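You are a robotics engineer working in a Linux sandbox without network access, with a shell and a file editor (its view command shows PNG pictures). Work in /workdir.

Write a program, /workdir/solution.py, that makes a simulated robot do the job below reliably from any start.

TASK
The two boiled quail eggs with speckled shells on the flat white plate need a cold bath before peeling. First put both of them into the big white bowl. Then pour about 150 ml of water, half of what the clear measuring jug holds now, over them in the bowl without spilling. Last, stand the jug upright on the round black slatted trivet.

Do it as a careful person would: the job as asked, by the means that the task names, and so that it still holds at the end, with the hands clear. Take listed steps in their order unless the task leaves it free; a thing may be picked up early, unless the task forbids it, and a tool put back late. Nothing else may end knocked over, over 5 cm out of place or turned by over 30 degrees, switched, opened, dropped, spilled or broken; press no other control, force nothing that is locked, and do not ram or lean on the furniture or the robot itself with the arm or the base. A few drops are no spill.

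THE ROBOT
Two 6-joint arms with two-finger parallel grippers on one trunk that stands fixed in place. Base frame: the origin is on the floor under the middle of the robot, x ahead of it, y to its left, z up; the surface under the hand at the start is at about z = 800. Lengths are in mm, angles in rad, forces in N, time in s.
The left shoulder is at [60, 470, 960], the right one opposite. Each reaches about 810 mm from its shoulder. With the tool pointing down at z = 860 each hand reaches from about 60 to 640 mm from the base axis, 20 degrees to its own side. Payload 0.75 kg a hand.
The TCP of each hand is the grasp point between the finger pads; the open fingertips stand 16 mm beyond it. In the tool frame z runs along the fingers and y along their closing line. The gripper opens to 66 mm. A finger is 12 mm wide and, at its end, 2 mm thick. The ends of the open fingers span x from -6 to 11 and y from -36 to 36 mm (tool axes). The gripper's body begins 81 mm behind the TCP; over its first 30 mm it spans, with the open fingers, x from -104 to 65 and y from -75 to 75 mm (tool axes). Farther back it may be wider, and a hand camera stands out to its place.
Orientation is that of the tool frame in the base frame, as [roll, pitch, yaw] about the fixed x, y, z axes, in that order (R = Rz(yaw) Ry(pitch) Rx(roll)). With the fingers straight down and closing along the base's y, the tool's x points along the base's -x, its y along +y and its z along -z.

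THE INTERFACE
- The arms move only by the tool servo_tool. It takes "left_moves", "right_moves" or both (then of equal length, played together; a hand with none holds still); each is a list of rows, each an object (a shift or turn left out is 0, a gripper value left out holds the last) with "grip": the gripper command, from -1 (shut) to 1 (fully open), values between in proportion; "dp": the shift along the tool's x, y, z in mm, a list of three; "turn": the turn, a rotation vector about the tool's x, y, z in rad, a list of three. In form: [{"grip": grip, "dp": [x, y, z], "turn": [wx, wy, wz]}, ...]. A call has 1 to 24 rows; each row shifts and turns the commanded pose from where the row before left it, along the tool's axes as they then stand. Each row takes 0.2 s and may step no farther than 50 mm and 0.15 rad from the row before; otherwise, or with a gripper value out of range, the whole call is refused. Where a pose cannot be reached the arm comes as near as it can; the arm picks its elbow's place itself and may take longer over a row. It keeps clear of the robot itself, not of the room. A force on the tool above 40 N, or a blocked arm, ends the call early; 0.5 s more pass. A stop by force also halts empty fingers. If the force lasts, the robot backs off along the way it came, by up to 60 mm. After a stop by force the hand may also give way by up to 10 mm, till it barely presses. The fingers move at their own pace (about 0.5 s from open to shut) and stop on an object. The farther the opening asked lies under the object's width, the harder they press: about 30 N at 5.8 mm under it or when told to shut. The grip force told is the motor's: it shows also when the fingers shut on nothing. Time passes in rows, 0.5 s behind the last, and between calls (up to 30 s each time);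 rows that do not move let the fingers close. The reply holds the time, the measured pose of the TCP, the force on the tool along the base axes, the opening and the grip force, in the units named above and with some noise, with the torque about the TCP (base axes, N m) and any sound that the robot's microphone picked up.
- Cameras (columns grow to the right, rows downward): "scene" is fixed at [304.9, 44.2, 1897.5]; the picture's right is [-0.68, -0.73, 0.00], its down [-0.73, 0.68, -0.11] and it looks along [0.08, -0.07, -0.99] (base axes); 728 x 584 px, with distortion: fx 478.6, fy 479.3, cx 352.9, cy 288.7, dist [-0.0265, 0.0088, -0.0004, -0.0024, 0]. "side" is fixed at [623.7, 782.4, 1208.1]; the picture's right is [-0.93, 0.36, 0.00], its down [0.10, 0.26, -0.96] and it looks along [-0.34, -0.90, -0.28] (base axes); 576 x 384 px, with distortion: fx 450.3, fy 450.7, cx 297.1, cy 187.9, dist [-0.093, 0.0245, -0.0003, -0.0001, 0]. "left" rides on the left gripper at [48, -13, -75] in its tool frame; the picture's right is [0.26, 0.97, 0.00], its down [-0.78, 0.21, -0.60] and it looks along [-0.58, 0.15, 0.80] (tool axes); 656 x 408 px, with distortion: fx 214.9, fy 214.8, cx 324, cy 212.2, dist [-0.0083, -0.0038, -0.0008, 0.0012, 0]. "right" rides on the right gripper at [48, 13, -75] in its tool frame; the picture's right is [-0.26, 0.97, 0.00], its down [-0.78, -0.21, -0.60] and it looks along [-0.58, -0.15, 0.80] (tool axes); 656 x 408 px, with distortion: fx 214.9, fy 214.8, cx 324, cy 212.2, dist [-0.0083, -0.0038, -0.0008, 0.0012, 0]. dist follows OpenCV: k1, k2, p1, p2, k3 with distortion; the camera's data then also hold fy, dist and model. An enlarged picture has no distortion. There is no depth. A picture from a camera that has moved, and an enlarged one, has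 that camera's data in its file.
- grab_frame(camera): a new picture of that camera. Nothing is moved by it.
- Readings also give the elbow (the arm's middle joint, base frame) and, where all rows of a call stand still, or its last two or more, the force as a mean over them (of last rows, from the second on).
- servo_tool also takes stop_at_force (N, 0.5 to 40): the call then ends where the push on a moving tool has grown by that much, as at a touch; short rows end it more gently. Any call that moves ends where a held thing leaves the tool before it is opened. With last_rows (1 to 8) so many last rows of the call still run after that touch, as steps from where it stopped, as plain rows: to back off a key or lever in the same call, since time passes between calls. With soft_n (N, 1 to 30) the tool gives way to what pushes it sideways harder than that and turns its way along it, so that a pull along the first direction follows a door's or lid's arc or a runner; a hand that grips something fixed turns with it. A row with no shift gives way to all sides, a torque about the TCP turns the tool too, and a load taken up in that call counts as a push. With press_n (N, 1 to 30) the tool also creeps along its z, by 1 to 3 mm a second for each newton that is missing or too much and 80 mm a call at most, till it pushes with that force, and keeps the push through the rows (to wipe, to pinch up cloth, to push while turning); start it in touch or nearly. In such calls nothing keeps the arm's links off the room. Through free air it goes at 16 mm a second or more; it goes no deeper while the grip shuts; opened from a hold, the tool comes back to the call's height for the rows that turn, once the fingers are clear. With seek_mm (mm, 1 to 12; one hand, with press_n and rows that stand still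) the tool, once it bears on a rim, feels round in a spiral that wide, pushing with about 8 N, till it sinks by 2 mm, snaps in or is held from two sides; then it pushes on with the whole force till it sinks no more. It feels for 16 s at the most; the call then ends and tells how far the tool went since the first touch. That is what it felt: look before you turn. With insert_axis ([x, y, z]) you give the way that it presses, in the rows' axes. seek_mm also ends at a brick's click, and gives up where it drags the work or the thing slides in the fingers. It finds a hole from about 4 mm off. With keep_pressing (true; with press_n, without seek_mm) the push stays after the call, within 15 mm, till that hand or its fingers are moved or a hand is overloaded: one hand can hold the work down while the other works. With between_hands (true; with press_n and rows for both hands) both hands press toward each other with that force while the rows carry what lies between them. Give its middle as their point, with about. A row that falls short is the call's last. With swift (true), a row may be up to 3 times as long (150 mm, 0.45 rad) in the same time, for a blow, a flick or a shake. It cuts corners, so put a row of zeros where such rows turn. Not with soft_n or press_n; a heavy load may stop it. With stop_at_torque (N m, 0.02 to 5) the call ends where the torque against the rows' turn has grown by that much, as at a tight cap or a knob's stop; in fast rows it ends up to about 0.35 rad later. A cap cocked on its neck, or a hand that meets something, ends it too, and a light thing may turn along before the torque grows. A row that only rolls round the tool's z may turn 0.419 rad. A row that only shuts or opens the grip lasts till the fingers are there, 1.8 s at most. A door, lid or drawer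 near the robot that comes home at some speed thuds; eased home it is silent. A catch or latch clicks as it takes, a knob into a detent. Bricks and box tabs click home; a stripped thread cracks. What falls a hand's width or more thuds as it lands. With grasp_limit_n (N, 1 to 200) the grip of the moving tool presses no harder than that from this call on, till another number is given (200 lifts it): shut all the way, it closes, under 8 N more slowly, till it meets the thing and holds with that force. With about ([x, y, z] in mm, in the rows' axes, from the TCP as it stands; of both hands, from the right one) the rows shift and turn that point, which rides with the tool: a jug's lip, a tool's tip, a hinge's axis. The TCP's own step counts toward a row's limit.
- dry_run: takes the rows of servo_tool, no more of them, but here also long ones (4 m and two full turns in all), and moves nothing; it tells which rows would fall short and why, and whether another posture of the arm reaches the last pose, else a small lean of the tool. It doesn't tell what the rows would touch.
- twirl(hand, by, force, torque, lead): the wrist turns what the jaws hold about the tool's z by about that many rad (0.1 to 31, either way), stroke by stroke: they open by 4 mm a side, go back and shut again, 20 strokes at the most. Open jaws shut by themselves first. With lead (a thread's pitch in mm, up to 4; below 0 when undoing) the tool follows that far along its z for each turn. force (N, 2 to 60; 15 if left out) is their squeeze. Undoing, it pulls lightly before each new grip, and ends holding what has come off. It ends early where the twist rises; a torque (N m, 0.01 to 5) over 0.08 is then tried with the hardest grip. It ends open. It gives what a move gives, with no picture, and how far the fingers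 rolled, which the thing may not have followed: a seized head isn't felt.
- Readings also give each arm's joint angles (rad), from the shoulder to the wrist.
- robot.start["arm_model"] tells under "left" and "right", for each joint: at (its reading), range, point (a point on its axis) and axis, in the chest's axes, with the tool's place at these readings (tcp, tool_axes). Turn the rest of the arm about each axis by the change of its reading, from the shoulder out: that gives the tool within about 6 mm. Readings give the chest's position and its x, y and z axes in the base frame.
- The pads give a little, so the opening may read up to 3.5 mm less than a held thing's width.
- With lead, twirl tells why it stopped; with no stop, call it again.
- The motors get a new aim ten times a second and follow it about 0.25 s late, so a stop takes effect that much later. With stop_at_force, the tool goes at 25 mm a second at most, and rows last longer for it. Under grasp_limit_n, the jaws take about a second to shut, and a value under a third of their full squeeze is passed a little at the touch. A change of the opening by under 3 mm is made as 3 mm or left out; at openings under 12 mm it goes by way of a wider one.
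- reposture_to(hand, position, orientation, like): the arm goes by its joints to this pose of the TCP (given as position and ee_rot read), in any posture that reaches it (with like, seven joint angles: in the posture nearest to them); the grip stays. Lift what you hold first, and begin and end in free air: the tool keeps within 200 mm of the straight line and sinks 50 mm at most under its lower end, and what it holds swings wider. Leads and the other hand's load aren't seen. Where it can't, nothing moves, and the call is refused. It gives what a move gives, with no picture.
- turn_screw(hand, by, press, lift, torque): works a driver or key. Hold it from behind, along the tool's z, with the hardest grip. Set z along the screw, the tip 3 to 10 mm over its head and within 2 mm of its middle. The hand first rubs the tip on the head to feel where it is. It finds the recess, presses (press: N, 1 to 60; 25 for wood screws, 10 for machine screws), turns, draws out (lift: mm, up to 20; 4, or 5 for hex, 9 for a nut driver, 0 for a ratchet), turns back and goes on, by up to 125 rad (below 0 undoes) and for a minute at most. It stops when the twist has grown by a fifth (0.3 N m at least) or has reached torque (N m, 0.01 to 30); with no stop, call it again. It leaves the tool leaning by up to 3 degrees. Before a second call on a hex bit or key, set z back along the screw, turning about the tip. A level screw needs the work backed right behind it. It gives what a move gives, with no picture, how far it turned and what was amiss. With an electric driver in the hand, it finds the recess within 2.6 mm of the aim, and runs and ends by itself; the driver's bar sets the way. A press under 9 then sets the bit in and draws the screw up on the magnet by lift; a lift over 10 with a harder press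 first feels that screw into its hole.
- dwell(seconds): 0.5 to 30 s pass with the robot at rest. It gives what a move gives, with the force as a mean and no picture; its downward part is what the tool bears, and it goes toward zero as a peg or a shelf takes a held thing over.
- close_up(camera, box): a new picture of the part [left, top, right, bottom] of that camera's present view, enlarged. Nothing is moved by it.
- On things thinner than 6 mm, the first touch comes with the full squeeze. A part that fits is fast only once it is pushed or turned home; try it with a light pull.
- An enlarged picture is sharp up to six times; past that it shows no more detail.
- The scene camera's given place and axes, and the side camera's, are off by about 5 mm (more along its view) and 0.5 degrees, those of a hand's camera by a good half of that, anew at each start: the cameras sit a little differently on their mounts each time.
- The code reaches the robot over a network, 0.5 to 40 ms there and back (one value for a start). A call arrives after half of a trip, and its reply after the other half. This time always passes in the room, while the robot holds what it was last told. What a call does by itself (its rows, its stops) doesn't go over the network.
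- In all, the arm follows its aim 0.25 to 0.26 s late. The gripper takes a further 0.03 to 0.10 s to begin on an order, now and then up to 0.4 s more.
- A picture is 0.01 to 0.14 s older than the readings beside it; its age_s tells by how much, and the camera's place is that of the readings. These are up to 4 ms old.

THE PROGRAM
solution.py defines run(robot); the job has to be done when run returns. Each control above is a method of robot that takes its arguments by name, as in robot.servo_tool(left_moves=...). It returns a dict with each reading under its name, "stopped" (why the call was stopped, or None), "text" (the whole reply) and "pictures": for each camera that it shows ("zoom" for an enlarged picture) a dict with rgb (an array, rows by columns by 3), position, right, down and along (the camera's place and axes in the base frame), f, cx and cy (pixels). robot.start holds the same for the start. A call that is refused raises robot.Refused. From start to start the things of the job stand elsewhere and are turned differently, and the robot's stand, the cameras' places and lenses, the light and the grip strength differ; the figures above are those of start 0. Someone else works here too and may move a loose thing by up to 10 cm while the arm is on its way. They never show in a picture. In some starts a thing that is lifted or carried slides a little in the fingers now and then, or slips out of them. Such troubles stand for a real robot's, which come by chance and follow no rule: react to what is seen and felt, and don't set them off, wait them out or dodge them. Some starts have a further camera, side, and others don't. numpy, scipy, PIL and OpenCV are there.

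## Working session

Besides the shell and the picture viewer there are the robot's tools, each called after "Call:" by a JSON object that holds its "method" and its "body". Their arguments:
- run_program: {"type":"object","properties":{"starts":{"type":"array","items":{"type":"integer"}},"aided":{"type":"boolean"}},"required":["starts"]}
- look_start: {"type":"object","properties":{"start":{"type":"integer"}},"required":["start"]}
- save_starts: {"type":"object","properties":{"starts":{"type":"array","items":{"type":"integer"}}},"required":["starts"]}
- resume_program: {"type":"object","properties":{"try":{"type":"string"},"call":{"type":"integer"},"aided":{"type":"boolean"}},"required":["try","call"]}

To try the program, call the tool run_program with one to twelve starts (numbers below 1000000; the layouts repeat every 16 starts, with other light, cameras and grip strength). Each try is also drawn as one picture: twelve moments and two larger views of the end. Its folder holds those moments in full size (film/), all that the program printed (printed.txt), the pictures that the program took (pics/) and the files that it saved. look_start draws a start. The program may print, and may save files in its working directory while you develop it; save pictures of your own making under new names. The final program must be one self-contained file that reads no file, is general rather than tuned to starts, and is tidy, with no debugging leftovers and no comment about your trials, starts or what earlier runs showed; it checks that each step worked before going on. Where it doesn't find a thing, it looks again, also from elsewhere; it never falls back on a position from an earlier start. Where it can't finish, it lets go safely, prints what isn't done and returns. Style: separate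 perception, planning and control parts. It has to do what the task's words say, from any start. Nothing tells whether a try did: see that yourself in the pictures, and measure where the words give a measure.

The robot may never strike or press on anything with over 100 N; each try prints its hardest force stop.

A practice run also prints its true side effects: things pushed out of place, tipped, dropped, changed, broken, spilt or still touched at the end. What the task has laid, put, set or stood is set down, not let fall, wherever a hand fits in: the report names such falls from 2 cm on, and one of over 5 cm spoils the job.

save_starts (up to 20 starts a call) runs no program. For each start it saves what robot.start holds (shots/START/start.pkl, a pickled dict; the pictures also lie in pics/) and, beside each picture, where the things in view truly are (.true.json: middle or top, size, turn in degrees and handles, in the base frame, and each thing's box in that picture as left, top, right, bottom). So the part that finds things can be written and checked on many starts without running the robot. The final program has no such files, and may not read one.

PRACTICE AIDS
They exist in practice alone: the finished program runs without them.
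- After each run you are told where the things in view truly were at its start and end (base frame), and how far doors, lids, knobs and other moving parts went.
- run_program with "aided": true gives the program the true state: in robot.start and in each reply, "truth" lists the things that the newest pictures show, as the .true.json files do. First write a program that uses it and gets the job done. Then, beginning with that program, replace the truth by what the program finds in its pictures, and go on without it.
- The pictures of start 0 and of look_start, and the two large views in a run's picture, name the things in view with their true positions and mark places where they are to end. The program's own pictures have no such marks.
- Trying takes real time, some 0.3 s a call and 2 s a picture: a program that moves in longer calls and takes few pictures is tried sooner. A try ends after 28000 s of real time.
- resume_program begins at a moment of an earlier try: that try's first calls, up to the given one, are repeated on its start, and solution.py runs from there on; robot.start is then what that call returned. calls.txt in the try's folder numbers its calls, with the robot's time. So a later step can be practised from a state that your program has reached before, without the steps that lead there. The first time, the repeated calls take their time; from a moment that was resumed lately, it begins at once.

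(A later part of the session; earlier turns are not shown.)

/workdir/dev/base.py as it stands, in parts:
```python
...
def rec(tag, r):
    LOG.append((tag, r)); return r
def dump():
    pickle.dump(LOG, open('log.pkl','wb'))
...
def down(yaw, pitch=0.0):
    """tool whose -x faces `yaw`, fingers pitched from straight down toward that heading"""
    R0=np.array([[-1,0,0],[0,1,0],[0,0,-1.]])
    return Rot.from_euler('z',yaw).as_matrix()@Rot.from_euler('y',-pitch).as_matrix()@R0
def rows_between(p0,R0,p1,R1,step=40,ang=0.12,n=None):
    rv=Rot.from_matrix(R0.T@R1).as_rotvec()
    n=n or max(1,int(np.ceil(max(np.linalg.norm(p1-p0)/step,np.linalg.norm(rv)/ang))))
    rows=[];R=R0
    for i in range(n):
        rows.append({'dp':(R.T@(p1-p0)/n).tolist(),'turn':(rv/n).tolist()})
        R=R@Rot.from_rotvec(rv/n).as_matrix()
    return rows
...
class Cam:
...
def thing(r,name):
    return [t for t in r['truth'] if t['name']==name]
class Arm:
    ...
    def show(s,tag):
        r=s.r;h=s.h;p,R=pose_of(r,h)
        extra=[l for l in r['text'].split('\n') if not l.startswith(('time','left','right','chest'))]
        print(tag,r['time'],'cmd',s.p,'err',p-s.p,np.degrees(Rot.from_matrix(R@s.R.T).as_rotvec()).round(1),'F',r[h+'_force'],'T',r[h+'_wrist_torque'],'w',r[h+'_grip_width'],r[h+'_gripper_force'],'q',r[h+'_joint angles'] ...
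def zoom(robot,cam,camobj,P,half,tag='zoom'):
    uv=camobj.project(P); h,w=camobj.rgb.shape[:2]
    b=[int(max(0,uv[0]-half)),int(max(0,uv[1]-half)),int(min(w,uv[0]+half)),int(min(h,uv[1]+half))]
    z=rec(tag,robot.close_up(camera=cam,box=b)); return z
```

```bash
cd /workdir; ls -R runs/003_start1; cat > dev/mont.py <<'E'
import sys, cv2, numpy as np
def mont(files,out,cols=3,W=640,H=480):
    ims=[]
    for f in files:
        im=cv2.imread(f) if isinstance(f,str) else f
        s=min(W/im.shape[1],H/im.shape[0]); im=cv2.resize(im,None,fx=s,fy=s,interpolation=cv2.INTER_AREA if s<1 else cv2.INTER_CUBIC)
        c=np.zeros((H,W,3),np.uint8); c[:im.shape[0],:im.shape[1]]=im
        if isinstance(f,str): cv2.putText(c,f.split('/')[-1],(5,15),0,0.5,(0,255,255),1)
        ims.append(c)
    while len(ims)%cols: ims.append(ims[0]*0)
    cv2.imwrite(out,np.vstack([np.hstack(ims[i:i+cols]) for i in range(0,len(ims),cols)]))
if __name__=='__main__':
    mont(sys.argv[5:],sys.argv[1],int(sys.argv[2]),int(sys.argv[3]),int(sys.argv[4]))
E
python3 dev/mont.py dev/m.png 3 656 480 $(ls runs/003_start1/pics/*.png | grep -v /000_)
```

```text
runs/003_start1:
calls.txt
film
film.png
log.pkl
pics
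printed.txt
solution.py

runs/003_start1/film:
00_0s.png
01_0s.png
02_5s.png
03_5s.png
04_5s.png
05_5s.png
06_6s.png
07_6s.png
08_6s.png
09_6s.png
10_6s.png
11_6s.png

runs/003_start1/pics:
000_left.json
000_left.png
000_right.json
000_right.png
000_scene.json
000_scene.png
000_side.json
000_side.png
001_zoom.json
001_zoom.png
002_zoom.json
002_zoom.png
004_right.json
004_right.png
005_zoom.json
005_zoom.png
007_right.json
007_right.png
008_zoom.json
008_zoom.png
011_right.json
011_right.png
012_zoom.json
012_zoom.png
014_right.json
014_right.png
015_zoom.json
015_zoom.png
016_scene.json
016_scene.png
```

View /workdir/dev/m.png

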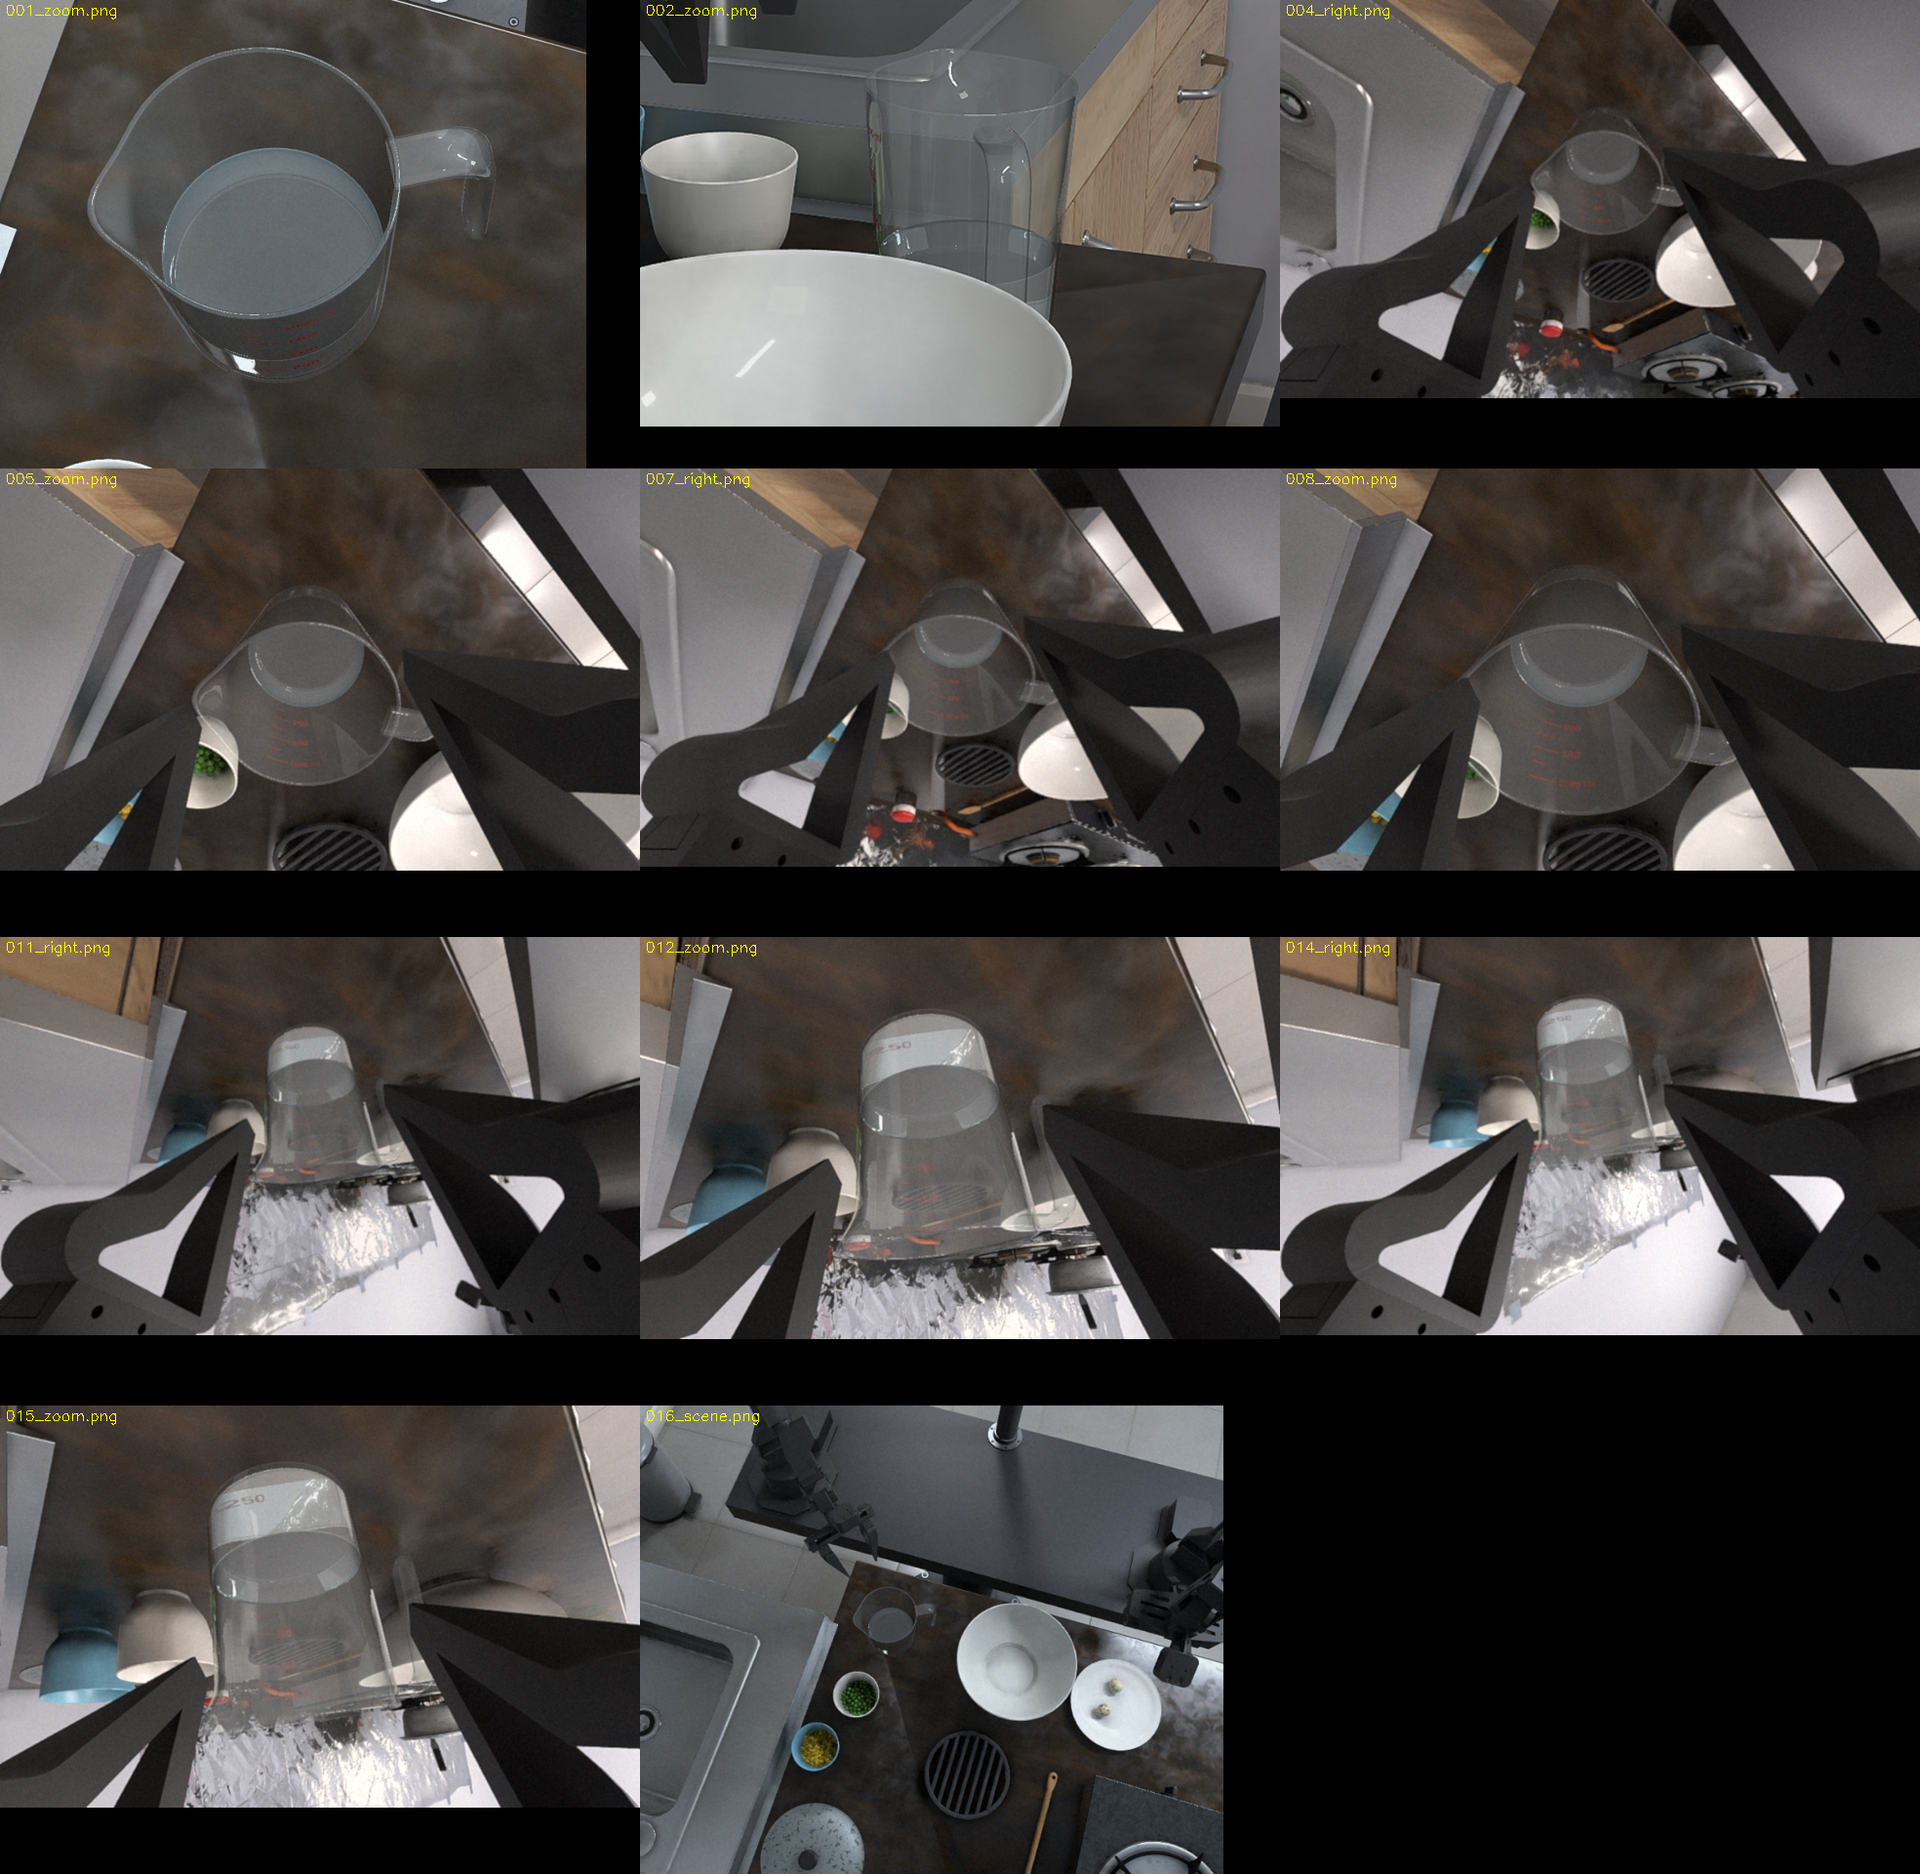

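View /workdir/runs/003_start1/pics/001_zoom.png

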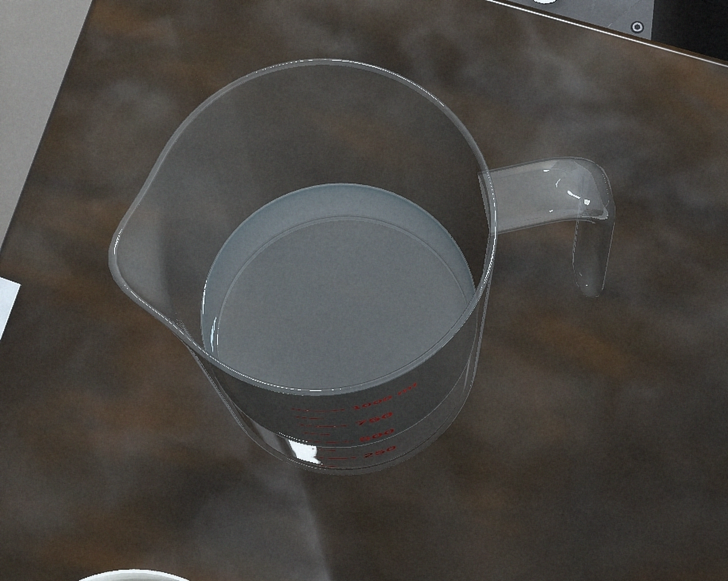

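View /workdir/runs/003_start1/film.png

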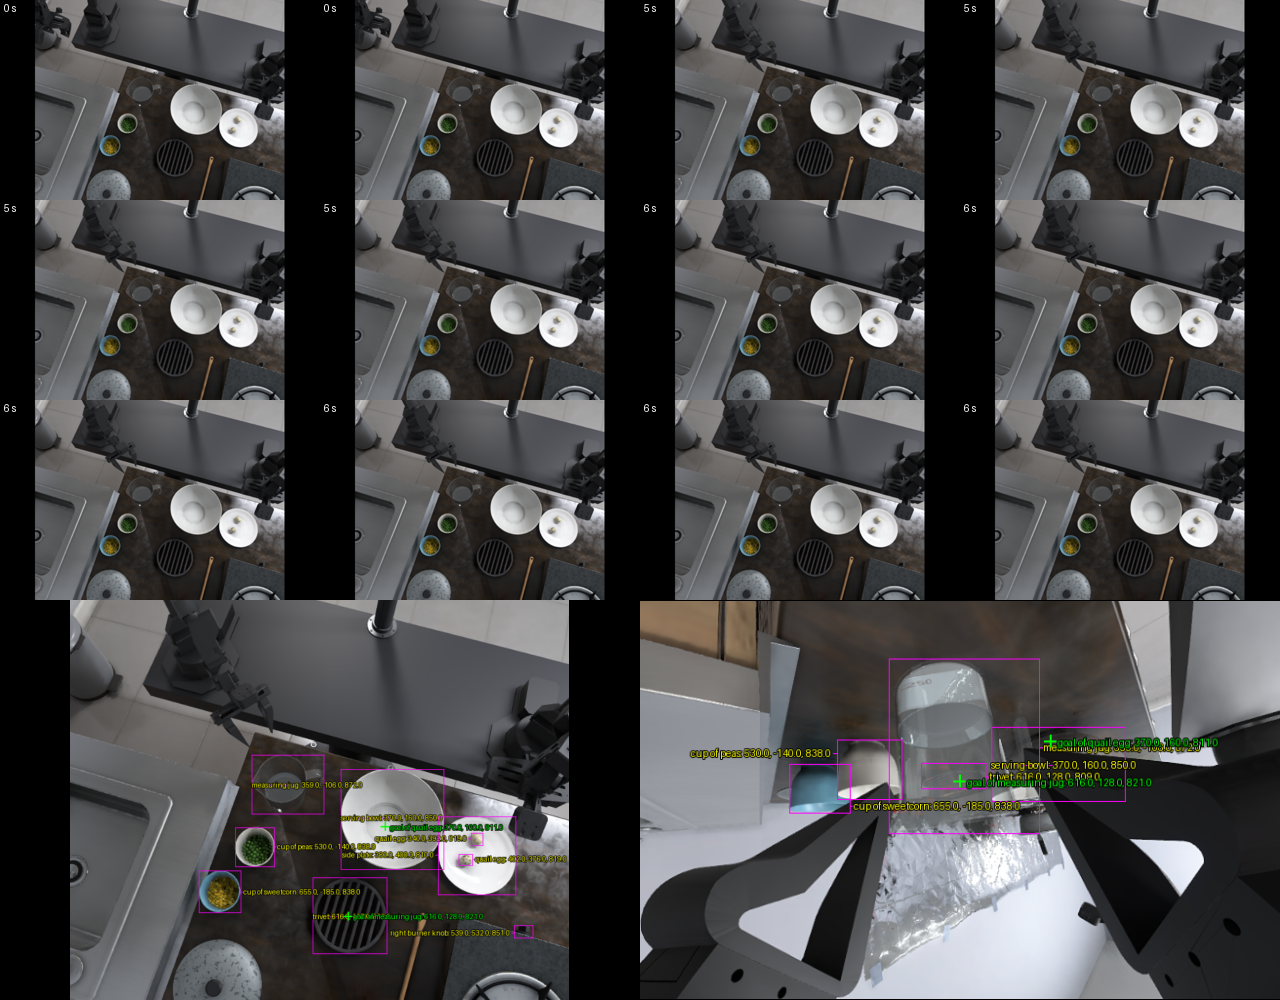

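```bash
cd /workdir; cat >> dev/base.py <<'E'
SH={'left':np.array([60,470,960.]),'right':np.array([60,-470,960.])}
def park(robot,arms):
    paths={}
    for h,A in arms.items():
        sg=1 if h=='right' else -1
        d=A.p-SH[h]; a0=np.arctan2(d[1],d[0]); r0=np.hypot(*d[:2]); a1=sg*1.66
        rows=[];p,R=A.p,A.R; n=20
        for i in range(1,n+1):
            t=i/n; a=a0+(a1-a0)*t; r=r0+(290-r0)*t
            p1=np.array([SH[h][0]+r*np.cos(a),SH[h][1]+r*np.sin(a),A.p[2]+(1130-A.p[2])*t]); R1=down(a1*t)
            rows+=rows_between(p,R,p1,R1,n=1); p,R=p1,R1
        A.p,A.R=p,R; paths[h+'_moves']=rows
    r=rec('park',robot.servo_tool(**paths))
    for A in arms.values(): A.r=r; A.show('park')
E
cat dev/base.py > solution.py; cat >> solution.py <<'E'
def run(robot):
    try: go(robot)
    finally: dump()
def go(robot):
    r=rec('start',robot.start)
    arms={h:Arm(robot,h) for h in ('left','right')}
    park(robot,arms)
    r=rec('scene',robot.grab_frame(camera='scene'))
    sc=Cam(r['pictures']['scene'])
    for name,size in (('measuring jug',130),('serving bowl',150),('side plate',120),('trivet',120)):
        t=thing(r,name)
        if not t: t=[{'centre':[440,250,810]}]
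        c=np.array(t[0]['centre'],float)
        half=max(61,size*sc.fx/np.linalg.norm(c-sc.pos))
        zoom(robot,'scene',sc,c,half,name)
E
```

```text
(no output)
```

Call:
{"method": "run_program", "body": {"starts": [0,1,2,3,4,5,6,7], "aided": true}}

```text
start 0: the program ran to its end; ended at 5 s after 6 calls; force stops 0; side effects: none; picture: runs/004_start0/film.png
truly, at the start (base frame, mm): quail egg middle [441.0, 195.0, 819.0], turned -128.0 degrees; serving bowl middle [363.0, -56.0, 850.0], turned 1.0 degrees; quail egg middle [364.0, 260.0, 819.0], turned 88.0 degrees; measuring jug middle [290.0, -310.0, 872.0], turned -90.0 degrees; trivet middle [651.0, -71.0, 809.0], turned -152.0 degrees; side plate middle [380.0, 200.0, 810.0], turned -90.0 degrees; cup of peas middle [530.0, -340.0, 838.0], turned -90.0 degrees
truly, at the end (base frame, mm): quail egg middle [441.0, 195.0, 819.0], turned -128.0 degrees; serving bowl middle [363.0, -56.0, 850.0], turned 1.0 degrees; quail egg middle [364.0, 260.0, 819.0], turned 88.0 degrees; measuring jug middle [290.0, -310.0, 872.0], turned -90.0 degrees; trivet middle [651.0, -71.0, 809.0], turned -152.0 degrees
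park 4.5 cmd [  34.165  181.153 1130.   ] err [ 0.335 -1.753 -3.8  ] [ 0.5 -0.8  0.4] F [0.4, -12.0, 9.0] T [0.41, -0.12, 0.08] w 65.9 0.0 q [1.667, -0.195, 0.0, 1.564, -0.012, 1.784, 0.01] None []
park 4.5 cmd [  34.165 -181.153 1130.   ] err [-1.165  3.553 -3.   ] [-0.4 -0.5 -0.4] F [-0.5, 14.7, 7.2] T [0.41, 0.08, 0.01] w 65.9 0.1 q [1.669, -0.192, 0.0, 1.557, -0.009, 1.784, 0.014] None []

start 1: the program ran to its end; ended at 5 s after 6 calls; force stops 0; side effects: none; picture: runs/004_start1/film.png
truly, at the start (base frame, mm): quail egg middle [402.0, 376.0, 819.0], turned -61.0 degrees; serving bowl middle [370.0, 160.0, 850.0], turned -90.0 degrees; quail egg middle [340.0, 392.0, 819.0], turned -142.0 degrees; measuring jug middle [359.0, -106.0, 872.0], turned 118.0 degrees; trivet middle [616.0, 128.0, 809.0], turned -1.0 degrees; side plate middle [380.0, 400.0, 810.0], turned -90.0 degrees; right burner knob middle [539.0, 532.0, 851.0], turned to 0.0 degrees (shut 0.0, open 160.0)
truly, at the end (base frame, mm): quail egg middle [402.0, 376.0, 819.0], turned -61.0 degrees; serving bowl middle [370.0, 160.0, 850.0], turned -90.0 degrees; quail egg middle [340.0, 392.0, 819.0], turned -142.0 degrees; measuring jug middle [359.0, -106.0, 872.0], turned 118.0 degrees; trivet middle [616.0, 128.0, 809.0], turned -1.0 degrees
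truly, parts that move: right burner knob turns from 0 (shut) to 160 (open) degrees: 0 at the start, 0 to 0 on the way, 0 at the end
park 4.7 cmd [  34.165  181.153 1130.   ] err [ 1.035  0.347 -4.8  ] [ 0.4 -0.8  0.2] F [1.5, 5.6, -7.7] T [-0.31, -0.06, 0.07] w 66.0 0.0 q [1.665, -0.204, 0.0, 1.578, -0.014, 1.778, 0.005] None []
park 4.7 cmd [  34.165 -181.153 1130.   ] err [ 1.235 -2.447 -3.4  ] [-1.  -0.8 -0.2] F [2.4, -8.7, -5.3] T [-0.43, 0.03, 0.05] w 66.0 0.1 q [1.665, -0.206, 0.0, 1.573, -0.012, 1.792, 0.003] None []

start 2: the program ran to its end; ended at 5 s after 6 calls; force stops 0; side effects: none; picture: runs/004_start2/film.png
truly, at the start (base frame, mm): quail egg middle [407.0, 80.0, 819.0], turned 60.0 degrees; serving bowl middle [370.0, -140.0, 850.0], turned -90.0 degrees; quail egg middle [343.0, 127.0, 819.0], turned -122.0 degrees; measuring jug middle [338.0, -384.0, 872.0], turned -104.0 degrees; trivet middle [638.0, -173.0, 809.0], turned -49.0 degrees; side plate middle [380.0, 100.0, 810.0], turned -90.0 degrees; cup of peas middle [530.0, -440.0, 838.0], turned -90.0 degrees; right burner knob middle [539.0, 232.0, 851.0], turned to 0.0 degrees (shut 0.0, open 160.0)
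truly, at the end (base frame, mm): quail egg middle [407.0, 80.0, 819.0], turned 60.0 degrees; serving bowl middle [370.0, -140.0, 850.0], turned -90.0 degrees; quail egg middle [343.0, 127.0, 819.0], turned -122.0 degrees; measuring jug middle [338.0, -384.0, 872.0], turned -104.0 degrees; trivet middle [638.0, -173.0, 809.0], turned -49.0 degrees
truly, parts that move: right burner knob turns from 0 (shut) to 160 (open) degrees: 0 at the start, 0 to 0 on the way, 0 at the end
park 4.6 cmd [  34.165  181.153 1130.   ] err [-0.265 -3.253 -1.5  ] [ 0.  -0.6  0.3] F [-0.4, -13.5, 9.3] T [-0.3, 0.05, 0.01] w 65.9 0.1 q [1.667, -0.195, 0.0, 1.557, -0.01, 1.784, 0.009] None []
park 4.6 cmd [  34.165 -181.153 1130.   ] err [-0.965  5.153 -5.8  ] [-0.9 -0.9 -0.3] F [-0.7, 12.8, 6.3] T [0.45, 0.12, -0.02] w 65.9 0.1 q [1.67, -0.182, 0.0, 1.557, -0.014, 1.784, 0.012] None []

start 3: the program ran to its end; ended at 5 s after 6 calls; force stops 0; side effects: none; picture: runs/004_start3/film.png
truly, at the start (base frame, mm): quail egg middle [486.0, 242.0, 819.0], turned -40.0 degrees; serving bowl middle [420.0, 10.0, 850.0], turned -90.0 degrees; quail egg middle [390.0, 213.0, 819.0], turned 86.0 degrees; measuring jug middle [396.0, -295.0, 872.0], turned 46.0 degrees; trivet middle [674.0, -79.0, 809.0], turned 8.0 degrees; left burner knob middle [590.0, 750.0, 851.0], turned to 0.0 degrees (shut 0.0, open 160.0)
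truly, at the end (base frame, mm): quail egg middle [486.0, 242.0, 819.0], turned -40.0 degrees; serving bowl middle [420.0, 10.0, 850.0], turned -90.0 degrees; quail egg middle [390.0, 213.0, 819.0], turned 86.0 degrees; measuring jug middle [396.0, -295.0, 872.0], turned 46.0 degrees; trivet middle [674.0, -79.0, 809.0], turned 8.0 degrees
truly, parts that move: left burner knob turns from 0 (shut) to 160 (open) degrees: 0 at the start, 0 to 0 on the way, 0 at the end
park 4.5 cmd [  34.165  181.153 1130.   ] err [  2.135  -5.753 -13.8  ] [ 2.2 -0.7  0.1] F [-0.8, -13.0, 4.1] T [-0.47, -0.08, 0.0] w 66.0 0.1 q [1.658, -0.169, 0.0, 1.573, -0.01, 1.78, -0.003] None []
park 4.5 cmd [  34.165 -181.153 1130.   ] err [-1.065  5.153 -2.2  ] [-0.5 -0.6 -0.5] F [-1.8, 13.3, 6.7] T [0.42, -0.02, -0.01] w 66.0 0.0 q [1.669, -0.185, 0.0, 1.548, -0.01, 1.787, 0.014] None []

start 4: the program ran to its end; ended at 5 s after 6 calls; force stops 0; side effects: none; picture: runs/004_start4/film.png
truly, at the start (base frame, mm): quail egg middle [392.0, 219.0, 819.0], turned -23.0 degrees; serving bowl middle [370.0, -40.0, 850.0], turned -90.0 degrees; quail egg middle [389.0, 155.0, 819.0], turned -176.0 degrees; measuring jug middle [333.0, -348.0, 872.0], turned -69.0 degrees; trivet middle [621.0, -143.0, 809.0], turned 76.0 degrees; side plate middle [380.0, 200.0, 810.0], turned -90.0 degrees; cup of peas middle [530.0, -340.0, 838.0], turned -90.0 degrees; right burner knob middle [539.0, 332.0, 851.0], turned to 0.0 degrees (shut 0.0, open 160.0)
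truly, at the end (base frame, mm): quail egg middle [392.0, 219.0, 819.0], turned -23.0 degrees; serving bowl middle [370.0, -40.0, 850.0], turned -90.0 degrees; quail egg middle [389.0, 155.0, 819.0], turned -176.0 degrees; measuring jug middle [333.0, -348.0, 872.0], turned -69.0 degrees; trivet middle [621.0, -143.0, 809.0], turned 76.0 degrees
truly, parts that move: right burner knob turns from 0 (shut) to 160 (open) degrees: 0 at the start, 0 to 0 on the way, 0 at the end
park 4.5 cmd [  34.165  181.153 1130.   ] err [ 0.435 -4.153 -5.7  ] [ 0.3 -0.8  0.5] F [-0.5, -13.1, 6.0] T [-0.49, 0.03, 0.04] w 65.9 0.1 q [1.667, -0.192, 0.0, 1.567, -0.014, 1.773, 0.012] None []
park 4.5 cmd [  34.165 -181.153 1130.   ] err [ 1.135  2.253 -2.7  ] [-1.  -0.8 -0.3] F [0.5, 16.2, 10.8] T [-0.29, 0.0, -0.01] w 65.9 0.0 q [1.663, -0.188, 0.0, 1.553, -0.012, 1.798, 0.005] None []

start 5: the program ran to its end; ended at 5 s after 6 calls; force stops 0; side effects: none; picture: runs/004_start5/film.png
truly, at the start (base frame, mm): quail egg middle [428.0, 355.0, 819.0], turned -76.0 degrees; serving bowl middle [370.0, 110.0, 850.0], turned -90.0 degrees; quail egg middle [358.0, 334.0, 819.0], turned 119.0 degrees; measuring jug middle [370.0, -164.0, 872.0], turned -13.0 degrees; trivet middle [659.0, 102.0, 809.0], turned 96.0 degrees; right burner knob middle [539.0, 482.0, 851.0], turned to 0.0 degrees (shut 0.0, open 160.0); side plate middle [380.0, 350.0, 810.0], turned -90.0 degrees; burner cap middle [765.0, 482.0, 908.0], turned -90.0 degrees; pan support middle [772.0, 472.0, 910.0], turned -54.0 degrees
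truly, at the end (base frame, mm): quail egg middle [428.0, 355.0, 819.0], turned -76.0 degrees; serving bowl middle [370.0, 110.0, 850.0], turned -90.0 degrees; quail egg middle [358.0, 334.0, 819.0], turned 119.0 degrees; measuring jug middle [370.0, -164.0, 872.0], turned -13.0 degrees; trivet middle [659.0, 102.0, 809.0], turned 96.0 degrees
truly, parts that move: right burner knob turns from 0 (shut) to 160 (open) degrees: 0 at the start, 0 to 0 on the way, 0 at the end
park 4.6 cmd [  34.165  181.153 1130.   ] err [  1.735  -6.253 -10.3  ] [ 1.1 -1.2  0.5] F [-1.4, -15.2, 7.7] T [-0.31, 0.1, 0.0] w 66.0 0.1 q [1.665, -0.178, 0.0, 1.569, -0.019, 1.773, 0.009] None []
park 4.6 cmd [  34.165 -181.153 1130.   ] err [ 1.835 -3.047 -2.1  ] [-0.5 -0.8 -0.3] F [1.0, -6.6, -2.2] T [-0.31, -0.09, -0.04] w 66.0 0.0 q [1.663, -0.211, 0.0, 1.574, -0.012, 1.789, 0.005] None []

start 6: the program ran to its end; ended at 5 s after 6 calls; force stops 0; side effects: none; picture: runs/004_start6/film.png
truly, at the start (base frame, mm): quail egg middle [434.0, 87.0, 819.0], turned -111.0 degrees; serving bowl middle [370.0, -140.0, 850.0], turned -90.0 degrees; quail egg middle [352.0, 136.0, 819.0], turned -176.0 degrees; measuring jug middle [334.0, -424.0, 872.0], turned -19.0 degrees; trivet middle [694.0, -186.0, 809.0], turned -12.0 degrees; left burner knob middle [539.0, 600.0, 851.0], turned to 0.0 degrees (shut 0.0, open 160.0); skimmer middle [735.0, 513.0, 1042.0], turned -121.0 degrees; right burner knob middle [539.0, 232.0, 851.0], turned to 0.0 degrees (shut 0.0, open 160.0); cup of peas middle [530.0, -440.0, 838.0], turned -90.0 degrees; aluminium pot middle [765.0, 600.0, 984.0], turned -90.0 degrees; gas stove middle [736.0, 410.0, 855.0], turned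 -90.0 degrees; quail egg middle [794.0, 577.0, 979.0], turned -166.0 degrees; quail egg middle [776.0, 648.0, 985.0], turned 58.0 degrees; quail egg middle [785.0, 620.0, 975.0], turned -61.0 degrees; pan support middle [765.0, 587.0, 910.0], turned -90.0 degrees; quail egg middle [803.0, 610.0, 993.0], turned 118.0 degrees
truly, at the end (base frame, mm): quail egg middle [434.0, 87.0, 819.0], turned -111.0 degrees; serving bowl middle [370.0, -140.0, 850.0], turned -90.0 degrees; quail egg middle [352.0, 136.0, 819.0], turned -176.0 degrees; measuring jug middle [334.0, -424.0, 872.0], turned -19.0 degrees; trivet middle [694.0, -186.0, 809.0], turned -12.0 degrees
truly, parts that move: left burner knob turns from 0 (shut) to 160 (open) degrees: 0 at the start, 0 to 0 on the way, 0 at the end; right burner knob turns from 0 (shut) to 160 (open) degrees: 0 at the start, 0 to 0 on the way, 0 at the end
park 4.6 cmd [  34.165  181.153 1130.   ] err [-0.865 -4.753 -7.9  ] [ 1.3 -1.1  0.1] F [-0.6, -12.2, 5.5] T [-0.4, 0.11, -0.05] w 66.0 0.0 q [1.674, -0.178, 0.0, 1.562, -0.017, 1.784, 0.012] None []
park 4.6 cmd [  34.165 -181.153 1130.   ] err [ 1.435  4.253 -6.2  ] [-1.  -0.9 -0.3] F [-0.1, 12.0, 4.3] T [0.33, -0.02, 0.0] w 66.0 0.1 q [1.663, -0.185, 0.0, 1.562, -0.014, 1.784, 0.005] None []

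start 7: the program ran to its end; ended at 5 s after 6 calls; force stops 0; side effects: none; picture: runs/004_start7/film.png
truly, at the start (base frame, mm): quail egg middle [379.0, 195.0, 819.0], turned -173.0 degrees; serving bowl middle [370.0, -40.0, 850.0], turned -90.0 degrees; quail egg middle [327.0, 177.0, 819.0], turned -141.0 degrees; measuring jug middle [336.0, -295.0, 872.0], turned 100.0 degrees; trivet middle [598.0, -108.0, 809.0], turned -1.0 degrees; side plate middle [380.0, 200.0, 810.0], turned -90.0 degrees; right burner knob middle [539.0, 332.0, 851.0], turned to 0.0 degrees (shut 0.0, open 160.0); cup of peas middle [530.0, -340.0, 838.0], turned -90.0 degrees
truly, at the end (base frame, mm): quail egg middle [379.0, 195.0, 819.0], turned -173.0 degrees; serving bowl middle [370.0, -40.0, 850.0], turned -90.0 degrees; quail egg middle [327.0, 177.0, 819.0], turned -141.0 degrees; measuring jug middle [336.0, -295.0, 872.0], turned 100.0 degrees; trivet middle [598.0, -108.0, 809.0], turned -1.0 degrees
truly, parts that move: right burner knob turns from 0 (shut) to 160 (open) degrees: 0 at the start, 0 to 0 on the way, 0 at the end
park 4.6 cmd [  34.165  181.153 1130.   ] err [-0.365 -4.453 -4.3  ] [ 0.3 -0.8  0.4] F [-0.5, -14.0, 6.7] T [-0.36, 0.09, 0.01] w 65.9 0.1 q [1.669, -0.19, 0.0, 1.56, -0.012, 1.778, 0.012] None []
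park 4.6 cmd [  34.165 -181.153 1130.   ] err [-0.165  4.053 -4.   ] [-0.2 -0.6 -0.5] F [-0.4, 14.2, 7.9] T [0.42, 0.13, -0.06] w 65.9 0.1 q [1.667, -0.192, 0.0, 1.562, -0.01, 1.777, 0.012] None []
```

Call:
{"method": "run_program", "body": {"starts": [8,9,10,11,12,13,14,15], "aided": true}}

```text
start 8: the program ran to its end; ended at 5 s after 6 calls; force stops 0; side effects: none; picture: runs/005_start8/film.png
truly, at the start (base frame, mm): quail egg middle [422.0, 126.0, 819.0], turned -101.0 degrees; serving bowl middle [370.0, -140.0, 850.0], turned -90.0 degrees; quail egg middle [372.0, 114.0, 819.0], turned -139.0 degrees; measuring jug middle [337.0, -433.0, 872.0], turned -20.0 degrees; trivet middle [692.0, -216.0, 809.0], turned -4.0 degrees; side plate middle [380.0, 100.0, 810.0], turned -90.0 degrees; right burner knob middle [539.0, 232.0, 851.0], turned to 0.0 degrees (shut 0.0, open 160.0); cup of peas middle [530.0, -440.0, 838.0], turned -90.0 degrees
truly, at the end (base frame, mm): quail egg middle [422.0, 126.0, 819.0], turned -101.0 degrees; serving bowl middle [370.0, -140.0, 850.0], turned -90.0 degrees; quail egg middle [372.0, 114.0, 819.0], turned -139.0 degrees; measuring jug middle [337.0, -433.0, 872.0], turned -20.0 degrees; trivet middle [692.0, -216.0, 809.0], turned -4.0 degrees
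truly, parts that move: right burner knob turns from 0 (shut) to 160 (open) degrees: 0 at the start, 0 to 0 on the way, 0 at the end
park 4.5 cmd [  34.165  181.153 1130.   ] err [-1.765 -2.653 -4.1  ] [ 0.1 -0.6  0.2] F [-0.2, -14.5, 8.9] T [0.11, 0.07, 0.01] w 65.9 0.0 q [1.672, -0.199, 0.0, 1.569, -0.01, 1.775, 0.014] None []
park 4.5 cmd [  34.165 -181.153 1130.   ] err [-1.965  3.753 -4.8  ] [-0.7 -0.7 -0.5] F [-0.4, 13.8, 11.2] T [-0.35, 0.02, -0.03] w 65.9 0.0 q [1.672, -0.187, 0.0, 1.559, -0.01, 1.784, 0.019] None []

start 9: the program ran to its end; ended at 5 s after 6 calls; force stops 0; side effects: none; picture: runs/005_start9/film.png
truly, at the start (base frame, mm): quail egg middle [325.0, 271.0, 819.0], turned -81.0 degrees; serving bowl middle [370.0, 60.0, 850.0], turned -90.0 degrees; quail egg middle [394.0, 243.0, 819.0], turned 32.0 degrees; measuring jug middle [362.0, -239.0, 872.0], turned 149.0 degrees; trivet middle [620.0, 20.0, 809.0], turned 0.0 degrees; side plate middle [380.0, 300.0, 810.0], turned -90.0 degrees; cup of peas middle [530.0, -240.0, 838.0], turned -90.0 degrees; right burner knob middle [539.0, 432.0, 851.0], turned to 0.0 degrees (shut 0.0, open 160.0)
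truly, at the end (base frame, mm): quail egg middle [325.0, 271.0, 819.0], turned -81.0 degrees; serving bowl middle [370.0, 60.0, 850.0], turned -90.0 degrees; quail egg middle [394.0, 243.0, 819.0], turned 32.0 degrees; measuring jug middle [362.0, -239.0, 872.0], turned 149.0 degrees; trivet middle [620.0, 20.0, 809.0], turned 0.0 degrees
truly, parts that move: right burner knob turns from 0 (shut) to 160 (open) degrees: 0 at the start, 0 to 0 on the way, 0 at the end
park 4.6 cmd [  34.165  181.153 1130.   ] err [ 0.235 -4.253 -2.5  ] [ 0.3 -0.8  0.5] F [-0.2, -14.0, 7.4] T [-0.41, -0.09, 0.05] w 66.0 0.1 q [1.667, -0.19, 0.0, 1.555, -0.014, 1.784, 0.012] None []
park 4.6 cmd [  34.165 -181.153 1130.   ] err [-0.065  3.553 -3.9  ] [-0.2 -0.7 -0.1] F [-1.2, 13.7, 6.7] T [0.4, 0.13, -0.01] w 66.0 0.0 q [1.667, -0.194, 0.0, 1.564, -0.012, 1.778, 0.007] None []

start 10: the program ran to its end; ended at 5 s after 6 calls; force stops 0; side effects: none; picture: runs/005_start10/film.png
truly, at the start (base frame, mm): quail egg middle [363.0, 50.0, 819.0], turned -19.0 degrees; serving bowl middle [370.0, -140.0, 850.0], turned -90.0 degrees; quail egg middle [381.0, 140.0, 819.0], turned 51.0 degrees; measuring jug middle [370.0, -455.0, 872.0], turned -91.0 degrees; trivet middle [694.0, -188.0, 809.0], turned -65.0 degrees; left burner knob middle [539.0, 600.0, 851.0], turned to 0.0 degrees (shut 0.0, open 160.0); cup of peas middle [530.0, -440.0, 838.0], turned -90.0 degrees; skimmer middle [735.0, 513.0, 1042.0], turned -121.0 degrees; right burner knob middle [539.0, 232.0, 851.0], turned to 0.0 degrees (shut 0.0, open 160.0); aluminium pot middle [765.0, 600.0, 984.0], turned -90.0 degrees; cup of sweetcorn middle [655.0, -485.0, 838.0], turned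 -90.0 degrees; gas stove middle [736.0, 410.0, 855.0], turned -90.0 degrees; quail egg middle [794.0, 577.0, 979.0], turned -166.0 degrees; quail egg middle [776.0, 647.0, 985.0], turned 58.0 degrees; quail egg middle [786.0, 620.0, 975.0], turned -61.0 degrees; pan support middle [765.0, 587.0, 910.0], turned -90.0 degrees
truly, at the end (base frame, mm): quail egg middle [363.0, 50.0, 819.0], turned -19.0 degrees; serving bowl middle [370.0, -140.0, 850.0], turned -90.0 degrees; quail egg middle [381.0, 140.0, 819.0], turned 51.0 degrees; measuring jug middle [370.0, -455.0, 872.0], turned -91.0 degrees; trivet middle [694.0, -188.0, 809.0], turned -65.0 degrees
truly, parts that move: left burner knob turns from 0 (shut) to 160 (open) degrees: 0 at the start, 0 to 0 on the way, 0 at the end; right burner knob turns from 0 (shut) to 160 (open) degrees: 0 at the start, 0 to 0 on the way, 0 at the end
park 4.6 cmd [  34.165  181.153 1130.   ] err [ -0.065  -6.153 -10.   ] [ 1.4 -1.   0.4] F [-0.2, -12.9, 4.9] T [-0.42, -0.11, 0.04] w 66.0 0.0 q [1.669, -0.175, 0.0, 1.566, -0.016, 1.778, 0.01] None []
park 4.6 cmd [  34.165 -181.153 1130.   ] err [  0.335   3.253 -10.4  ] [-1.7 -0.9 -0.3] F [1.4, 4.1, -6.1] T [0.39, 0.04, -0.02] w 66.0 0.0 q [1.667, -0.182, 0.0, 1.573, -0.014, 1.784, 0.009] None []

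start 11: the program ran to its end; ended at 5 s after 6 calls; force stops 0; side effects: none; picture: runs/005_start11/film.png
truly, at the start (base frame, mm): quail egg middle [426.0, 230.0, 819.0], turned -99.0 degrees; serving bowl middle [381.0, -74.0, 850.0], turned -7.0 degrees; quail egg middle [348.0, 221.0, 819.0], turned 28.0 degrees; measuring jug middle [324.0, -338.0, 872.0], turned 101.0 degrees; trivet middle [647.0, -108.0, 809.0], turned -93.0 degrees; side plate middle [380.0, 200.0, 810.0], turned -90.0 degrees; cup of peas middle [530.0, -340.0, 838.0], turned -90.0 degrees; right burner knob middle [539.0, 332.0, 851.0], turned to 0.0 degrees (shut 0.0, open 160.0)
truly, at the end (base frame, mm): quail egg middle [426.0, 230.0, 819.0], turned -99.0 degrees; serving bowl middle [381.0, -74.0, 850.0], turned -7.0 degrees; quail egg middle [348.0, 221.0, 819.0], turned 28.0 degrees; measuring jug middle [324.0, -338.0, 872.0], turned 101.0 degrees; trivet middle [647.0, -108.0, 809.0], turned -93.0 degrees
truly, parts that move: right burner knob turns from 0 (shut) to 160 (open) degrees: 0 at the start, 0 to 0 on the way, 0 at the end
park 4.5 cmd [  34.165  181.153 1130.   ] err [-1.265 -3.153 -2.6  ] [ 0.2 -0.6  0.4] F [-0.7, -14.8, 7.6] T [-0.35, 0.07, 0.01] w 66.0 0.0 q [1.67, -0.195, 0.0, 1.56, -0.01, 1.78, 0.016] None []
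park 4.5 cmd [  34.165 -181.153 1130.   ] err [-0.065  5.853 -2.8  ] [-0.5 -0.7 -0.5] F [-1.1, 15.1, 8.3] T [0.49, 0.1, 0.0] w 66.0 0.0 q [1.665, -0.182, 0.0, 1.548, -0.01, 1.787, 0.012] None []

start 12: the program ran to its end; ended at 5 s after 6 calls; force stops 0; side effects: none; picture: runs/005_start12/film.png
truly, at the start (base frame, mm): quail egg middle [426.0, 300.0, 819.0], turned -48.0 degrees; serving bowl middle [370.0, 60.0, 850.0], turned -90.0 degrees; quail egg middle [359.0, 248.0, 819.0], turned 81.0 degrees; measuring jug middle [340.0, -177.0, 872.0], turned 157.0 degrees; trivet middle [631.0, 22.0, 809.0], turned 84.0 degrees; side plate middle [380.0, 300.0, 810.0], turned -90.0 degrees; cup of peas middle [530.0, -240.0, 838.0], turned -90.0 degrees; right burner knob middle [539.0, 432.0, 851.0], turned to 0.0 degrees (shut 0.0, open 160.0)
truly, at the end (base frame, mm): quail egg middle [426.0, 300.0, 819.0], turned -48.0 degrees; serving bowl middle [370.0, 60.0, 850.0], turned -90.0 degrees; quail egg middle [359.0, 248.0, 819.0], turned 81.0 degrees; measuring jug middle [340.0, -177.0, 872.0], turned 157.0 degrees; trivet middle [631.0, 22.0, 809.0], turned 84.0 degrees
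truly, parts that move: right burner knob turns from 0 (shut) to 160 (open) degrees: 0 at the start, 0 to 0 on the way, 0 at the end
park 4.6 cmd [  34.165  181.153 1130.   ] err [-0.865 -3.253 -4.8  ] [ 0.7 -0.8  0.4] F [-0.4, -15.4, 11.0] T [0.41, -0.07, 0.01] w 65.9 0.0 q [1.67, -0.19, 0.0, 1.562, -0.014, 1.784, 0.014] None []
park 4.6 cmd [  34.165 -181.153 1130.   ] err [-0.365  3.753 -3.5  ] [ 0.1 -0.8 -0.7] F [-0.3, 12.7, 7.9] T [0.39, -0.08, -0.04] w 65.9 0.0 q [1.67, -0.195, 0.0, 1.564, -0.014, 1.775, 0.017] None []

start 13: the program ran to its end; ended at 5 s after 6 calls; force stops 0; side effects: none; picture: runs/005_start13/film.png
truly, at the start (base frame, mm): quail egg middle [434.0, 427.0, 819.0], turned 1.0 degrees; serving bowl middle [370.0, 150.0, 850.0], turned -178.0 degrees; quail egg middle [377.0, 384.0, 819.0], turned 136.0 degrees; measuring jug middle [352.0, -144.0, 872.0], turned 77.0 degrees; trivet middle [692.0, 124.0, 809.0], turned -33.0 degrees; side plate middle [380.0, 400.0, 810.0], turned -90.0 degrees; right burner knob middle [539.0, 532.0, 851.0], turned to 0.0 degrees (shut 0.0, open 160.0)
truly, at the end (base frame, mm): quail egg middle [434.0, 427.0, 819.0], turned 1.0 degrees; serving bowl middle [370.0, 150.0, 850.0], turned -178.0 degrees; quail egg middle [377.0, 384.0, 819.0], turned 136.0 degrees; measuring jug middle [352.0, -144.0, 872.0], turned 77.0 degrees; trivet middle [692.0, 124.0, 809.0], turned -33.0 degrees
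truly, parts that move: right burner knob turns from 0 (shut) to 160 (open) degrees: 0 at the start, 0 to 0 on the way, 0 at the end
park 4.7 cmd [  34.165  181.153 1130.   ] err [-0.065  0.547 -4.   ] [ 0.2 -0.7  0.4] F [2.6, 10.2, -10.7] T [-0.37, 0.11, -0.01] w 65.9 0.1 q [1.667, -0.206, 0.0, 1.576, -0.012, 1.778, 0.012] None []
park 4.7 cmd [  34.165 -181.153 1130.   ] err [ 0.335 -3.347 -3.2  ] [-0.9 -0.7 -0.3] F [1.3, -8.8, -5.7] T [-0.44, -0.14, -0.07] w 65.9 0.1 q [1.667, -0.209, 0.0, 1.576, -0.01, 1.791, 0.009] None []

start 14: the program ran to its end; ended at 5 s after 6 calls; force stops 0; side effects: none; picture: runs/005_start14/film.png
truly, at the start (base frame, mm): quail egg middle [359.0, 246.0, 819.0], turned -91.0 degrees; serving bowl middle [370.0, -40.0, 850.0], turned -90.0 degrees; quail egg middle [355.0, 197.0, 819.0], turned 29.0 degrees; measuring jug middle [335.0, -298.0, 872.0], turned -137.0 degrees; trivet middle [687.0, -101.0, 809.0], turned -77.0 degrees; side plate middle [380.0, 200.0, 810.0], turned -90.0 degrees; right burner knob middle [539.0, 332.0, 851.0], turned to 0.0 degrees (shut 0.0, open 160.0); cup of peas middle [530.0, -340.0, 838.0], turned -90.0 degrees
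truly, at the end (base frame, mm): quail egg middle [359.0, 246.0, 819.0], turned -91.0 degrees; serving bowl middle [370.0, -40.0, 850.0], turned -90.0 degrees; quail egg middle [355.0, 197.0, 819.0], turned 29.0 degrees; measuring jug middle [335.0, -298.0, 872.0], turned -137.0 degrees; trivet middle [687.0, -101.0, 809.0], turned -77.0 degrees
truly, parts that move: right burner knob turns from 0 (shut) to 160 (open) degrees: 0 at the start, 0 to 0 on the way, 0 at the end
park 4.6 cmd [  34.165  181.153 1130.   ] err [ 0.035 -3.553 -4.2  ] [ 0.2 -0.6  0.3] F [-1.0, -13.7, 7.9] T [-0.29, -0.06, 0.03] w 66.0 0.1 q [1.667, -0.194, 0.0, 1.564, -0.012, 1.777, 0.009] None []
park 4.6 cmd [  34.165 -181.153 1130.   ] err [-0.265  3.153 -4.   ] [-0.3 -0.8 -0.6] F [-0.8, 13.5, 6.7] T [0.37, 0.13, -0.04] w 66.0 0.0 q [1.669, -0.194, 0.0, 1.562, -0.012, 1.78, 0.016] None []

start 15: the program ran to its end; ended at 5 s after 6 calls; force stops 0; side effects: none; picture: runs/005_start15/film.png
truly, at the start (base frame, mm): quail egg middle [415.0, 275.0, 819.0], turned -144.0 degrees; serving bowl middle [370.0, 10.0, 850.0], turned -90.0 degrees; quail egg middle [358.0, 301.0, 819.0], turned 112.0 degrees; measuring jug middle [365.0, -242.0, 872.0], turned -146.0 degrees; trivet middle [628.0, -37.0, 809.0], turned -7.0 degrees; side plate middle [380.0, 250.0, 810.0], turned -90.0 degrees; cup of peas middle [530.0, -290.0, 838.0], turned -90.0 degrees; right burner knob middle [539.0, 382.0, 851.0], turned to 0.0 degrees (shut 0.0, open 160.0)
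truly, at the end (base frame, mm): quail egg middle [415.0, 275.0, 819.0], turned -144.0 degrees; serving bowl middle [370.0, 10.0, 850.0], turned -90.0 degrees; quail egg middle [358.0, 301.0, 819.0], turned 112.0 degrees; measuring jug middle [365.0, -242.0, 872.0], turned -146.0 degrees; trivet middle [628.0, -37.0, 809.0], turned -7.0 degrees
truly, parts that move: right burner knob turns from 0 (shut) to 160 (open) degrees: 0 at the start, 0 to 0 on the way, 0 at the end
park 4.6 cmd [  34.165  181.153 1130.   ] err [-0.365 -3.853 -4.   ] [ 0.9 -0.7  0.6] F [-0.8, -14.7, 9.7] T [0.41, -0.13, 0.06] w 66.0 0.1 q [1.669, -0.185, 0.0, 1.555, -0.012, 1.789, 0.016] None []
park 4.6 cmd [  34.165 -181.153 1130.   ] err [-0.865  3.453 -3.3  ] [-0.4 -0.5 -0.5] F [0.0, 14.0, 7.8] T [0.34, 0.0, -0.02] w 66.0 0.1 q [1.667, -0.192, 0.0, 1.56, -0.007, 1.78, 0.014] None []
```

```bash
cd /workdir; cat > dev/ld.py <<'E'
import sys,glob,pickle
sys.path.insert(0,'/workdir/dev')
from base import *
from mont import mont
def load(d): return pickle.load(open(f'/workdir/runs/{d}/log.pkl','rb'))
def data(i): return dict(load(f'004_start{i}' if i<8 else f'005_start{i}'))
def pic(r): return list(r['pictures'].values())[0]
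E
python3 -c "
import sys; sys.path.insert(0,'dev')
from ld import *
mont([np.ascontiguousarray(pic(data(i)['measuring jug'])['rgb'][...,::-1]) for i in range(16)],'dev/m.png',4,480,386)
"
```

```text
(no output)
```

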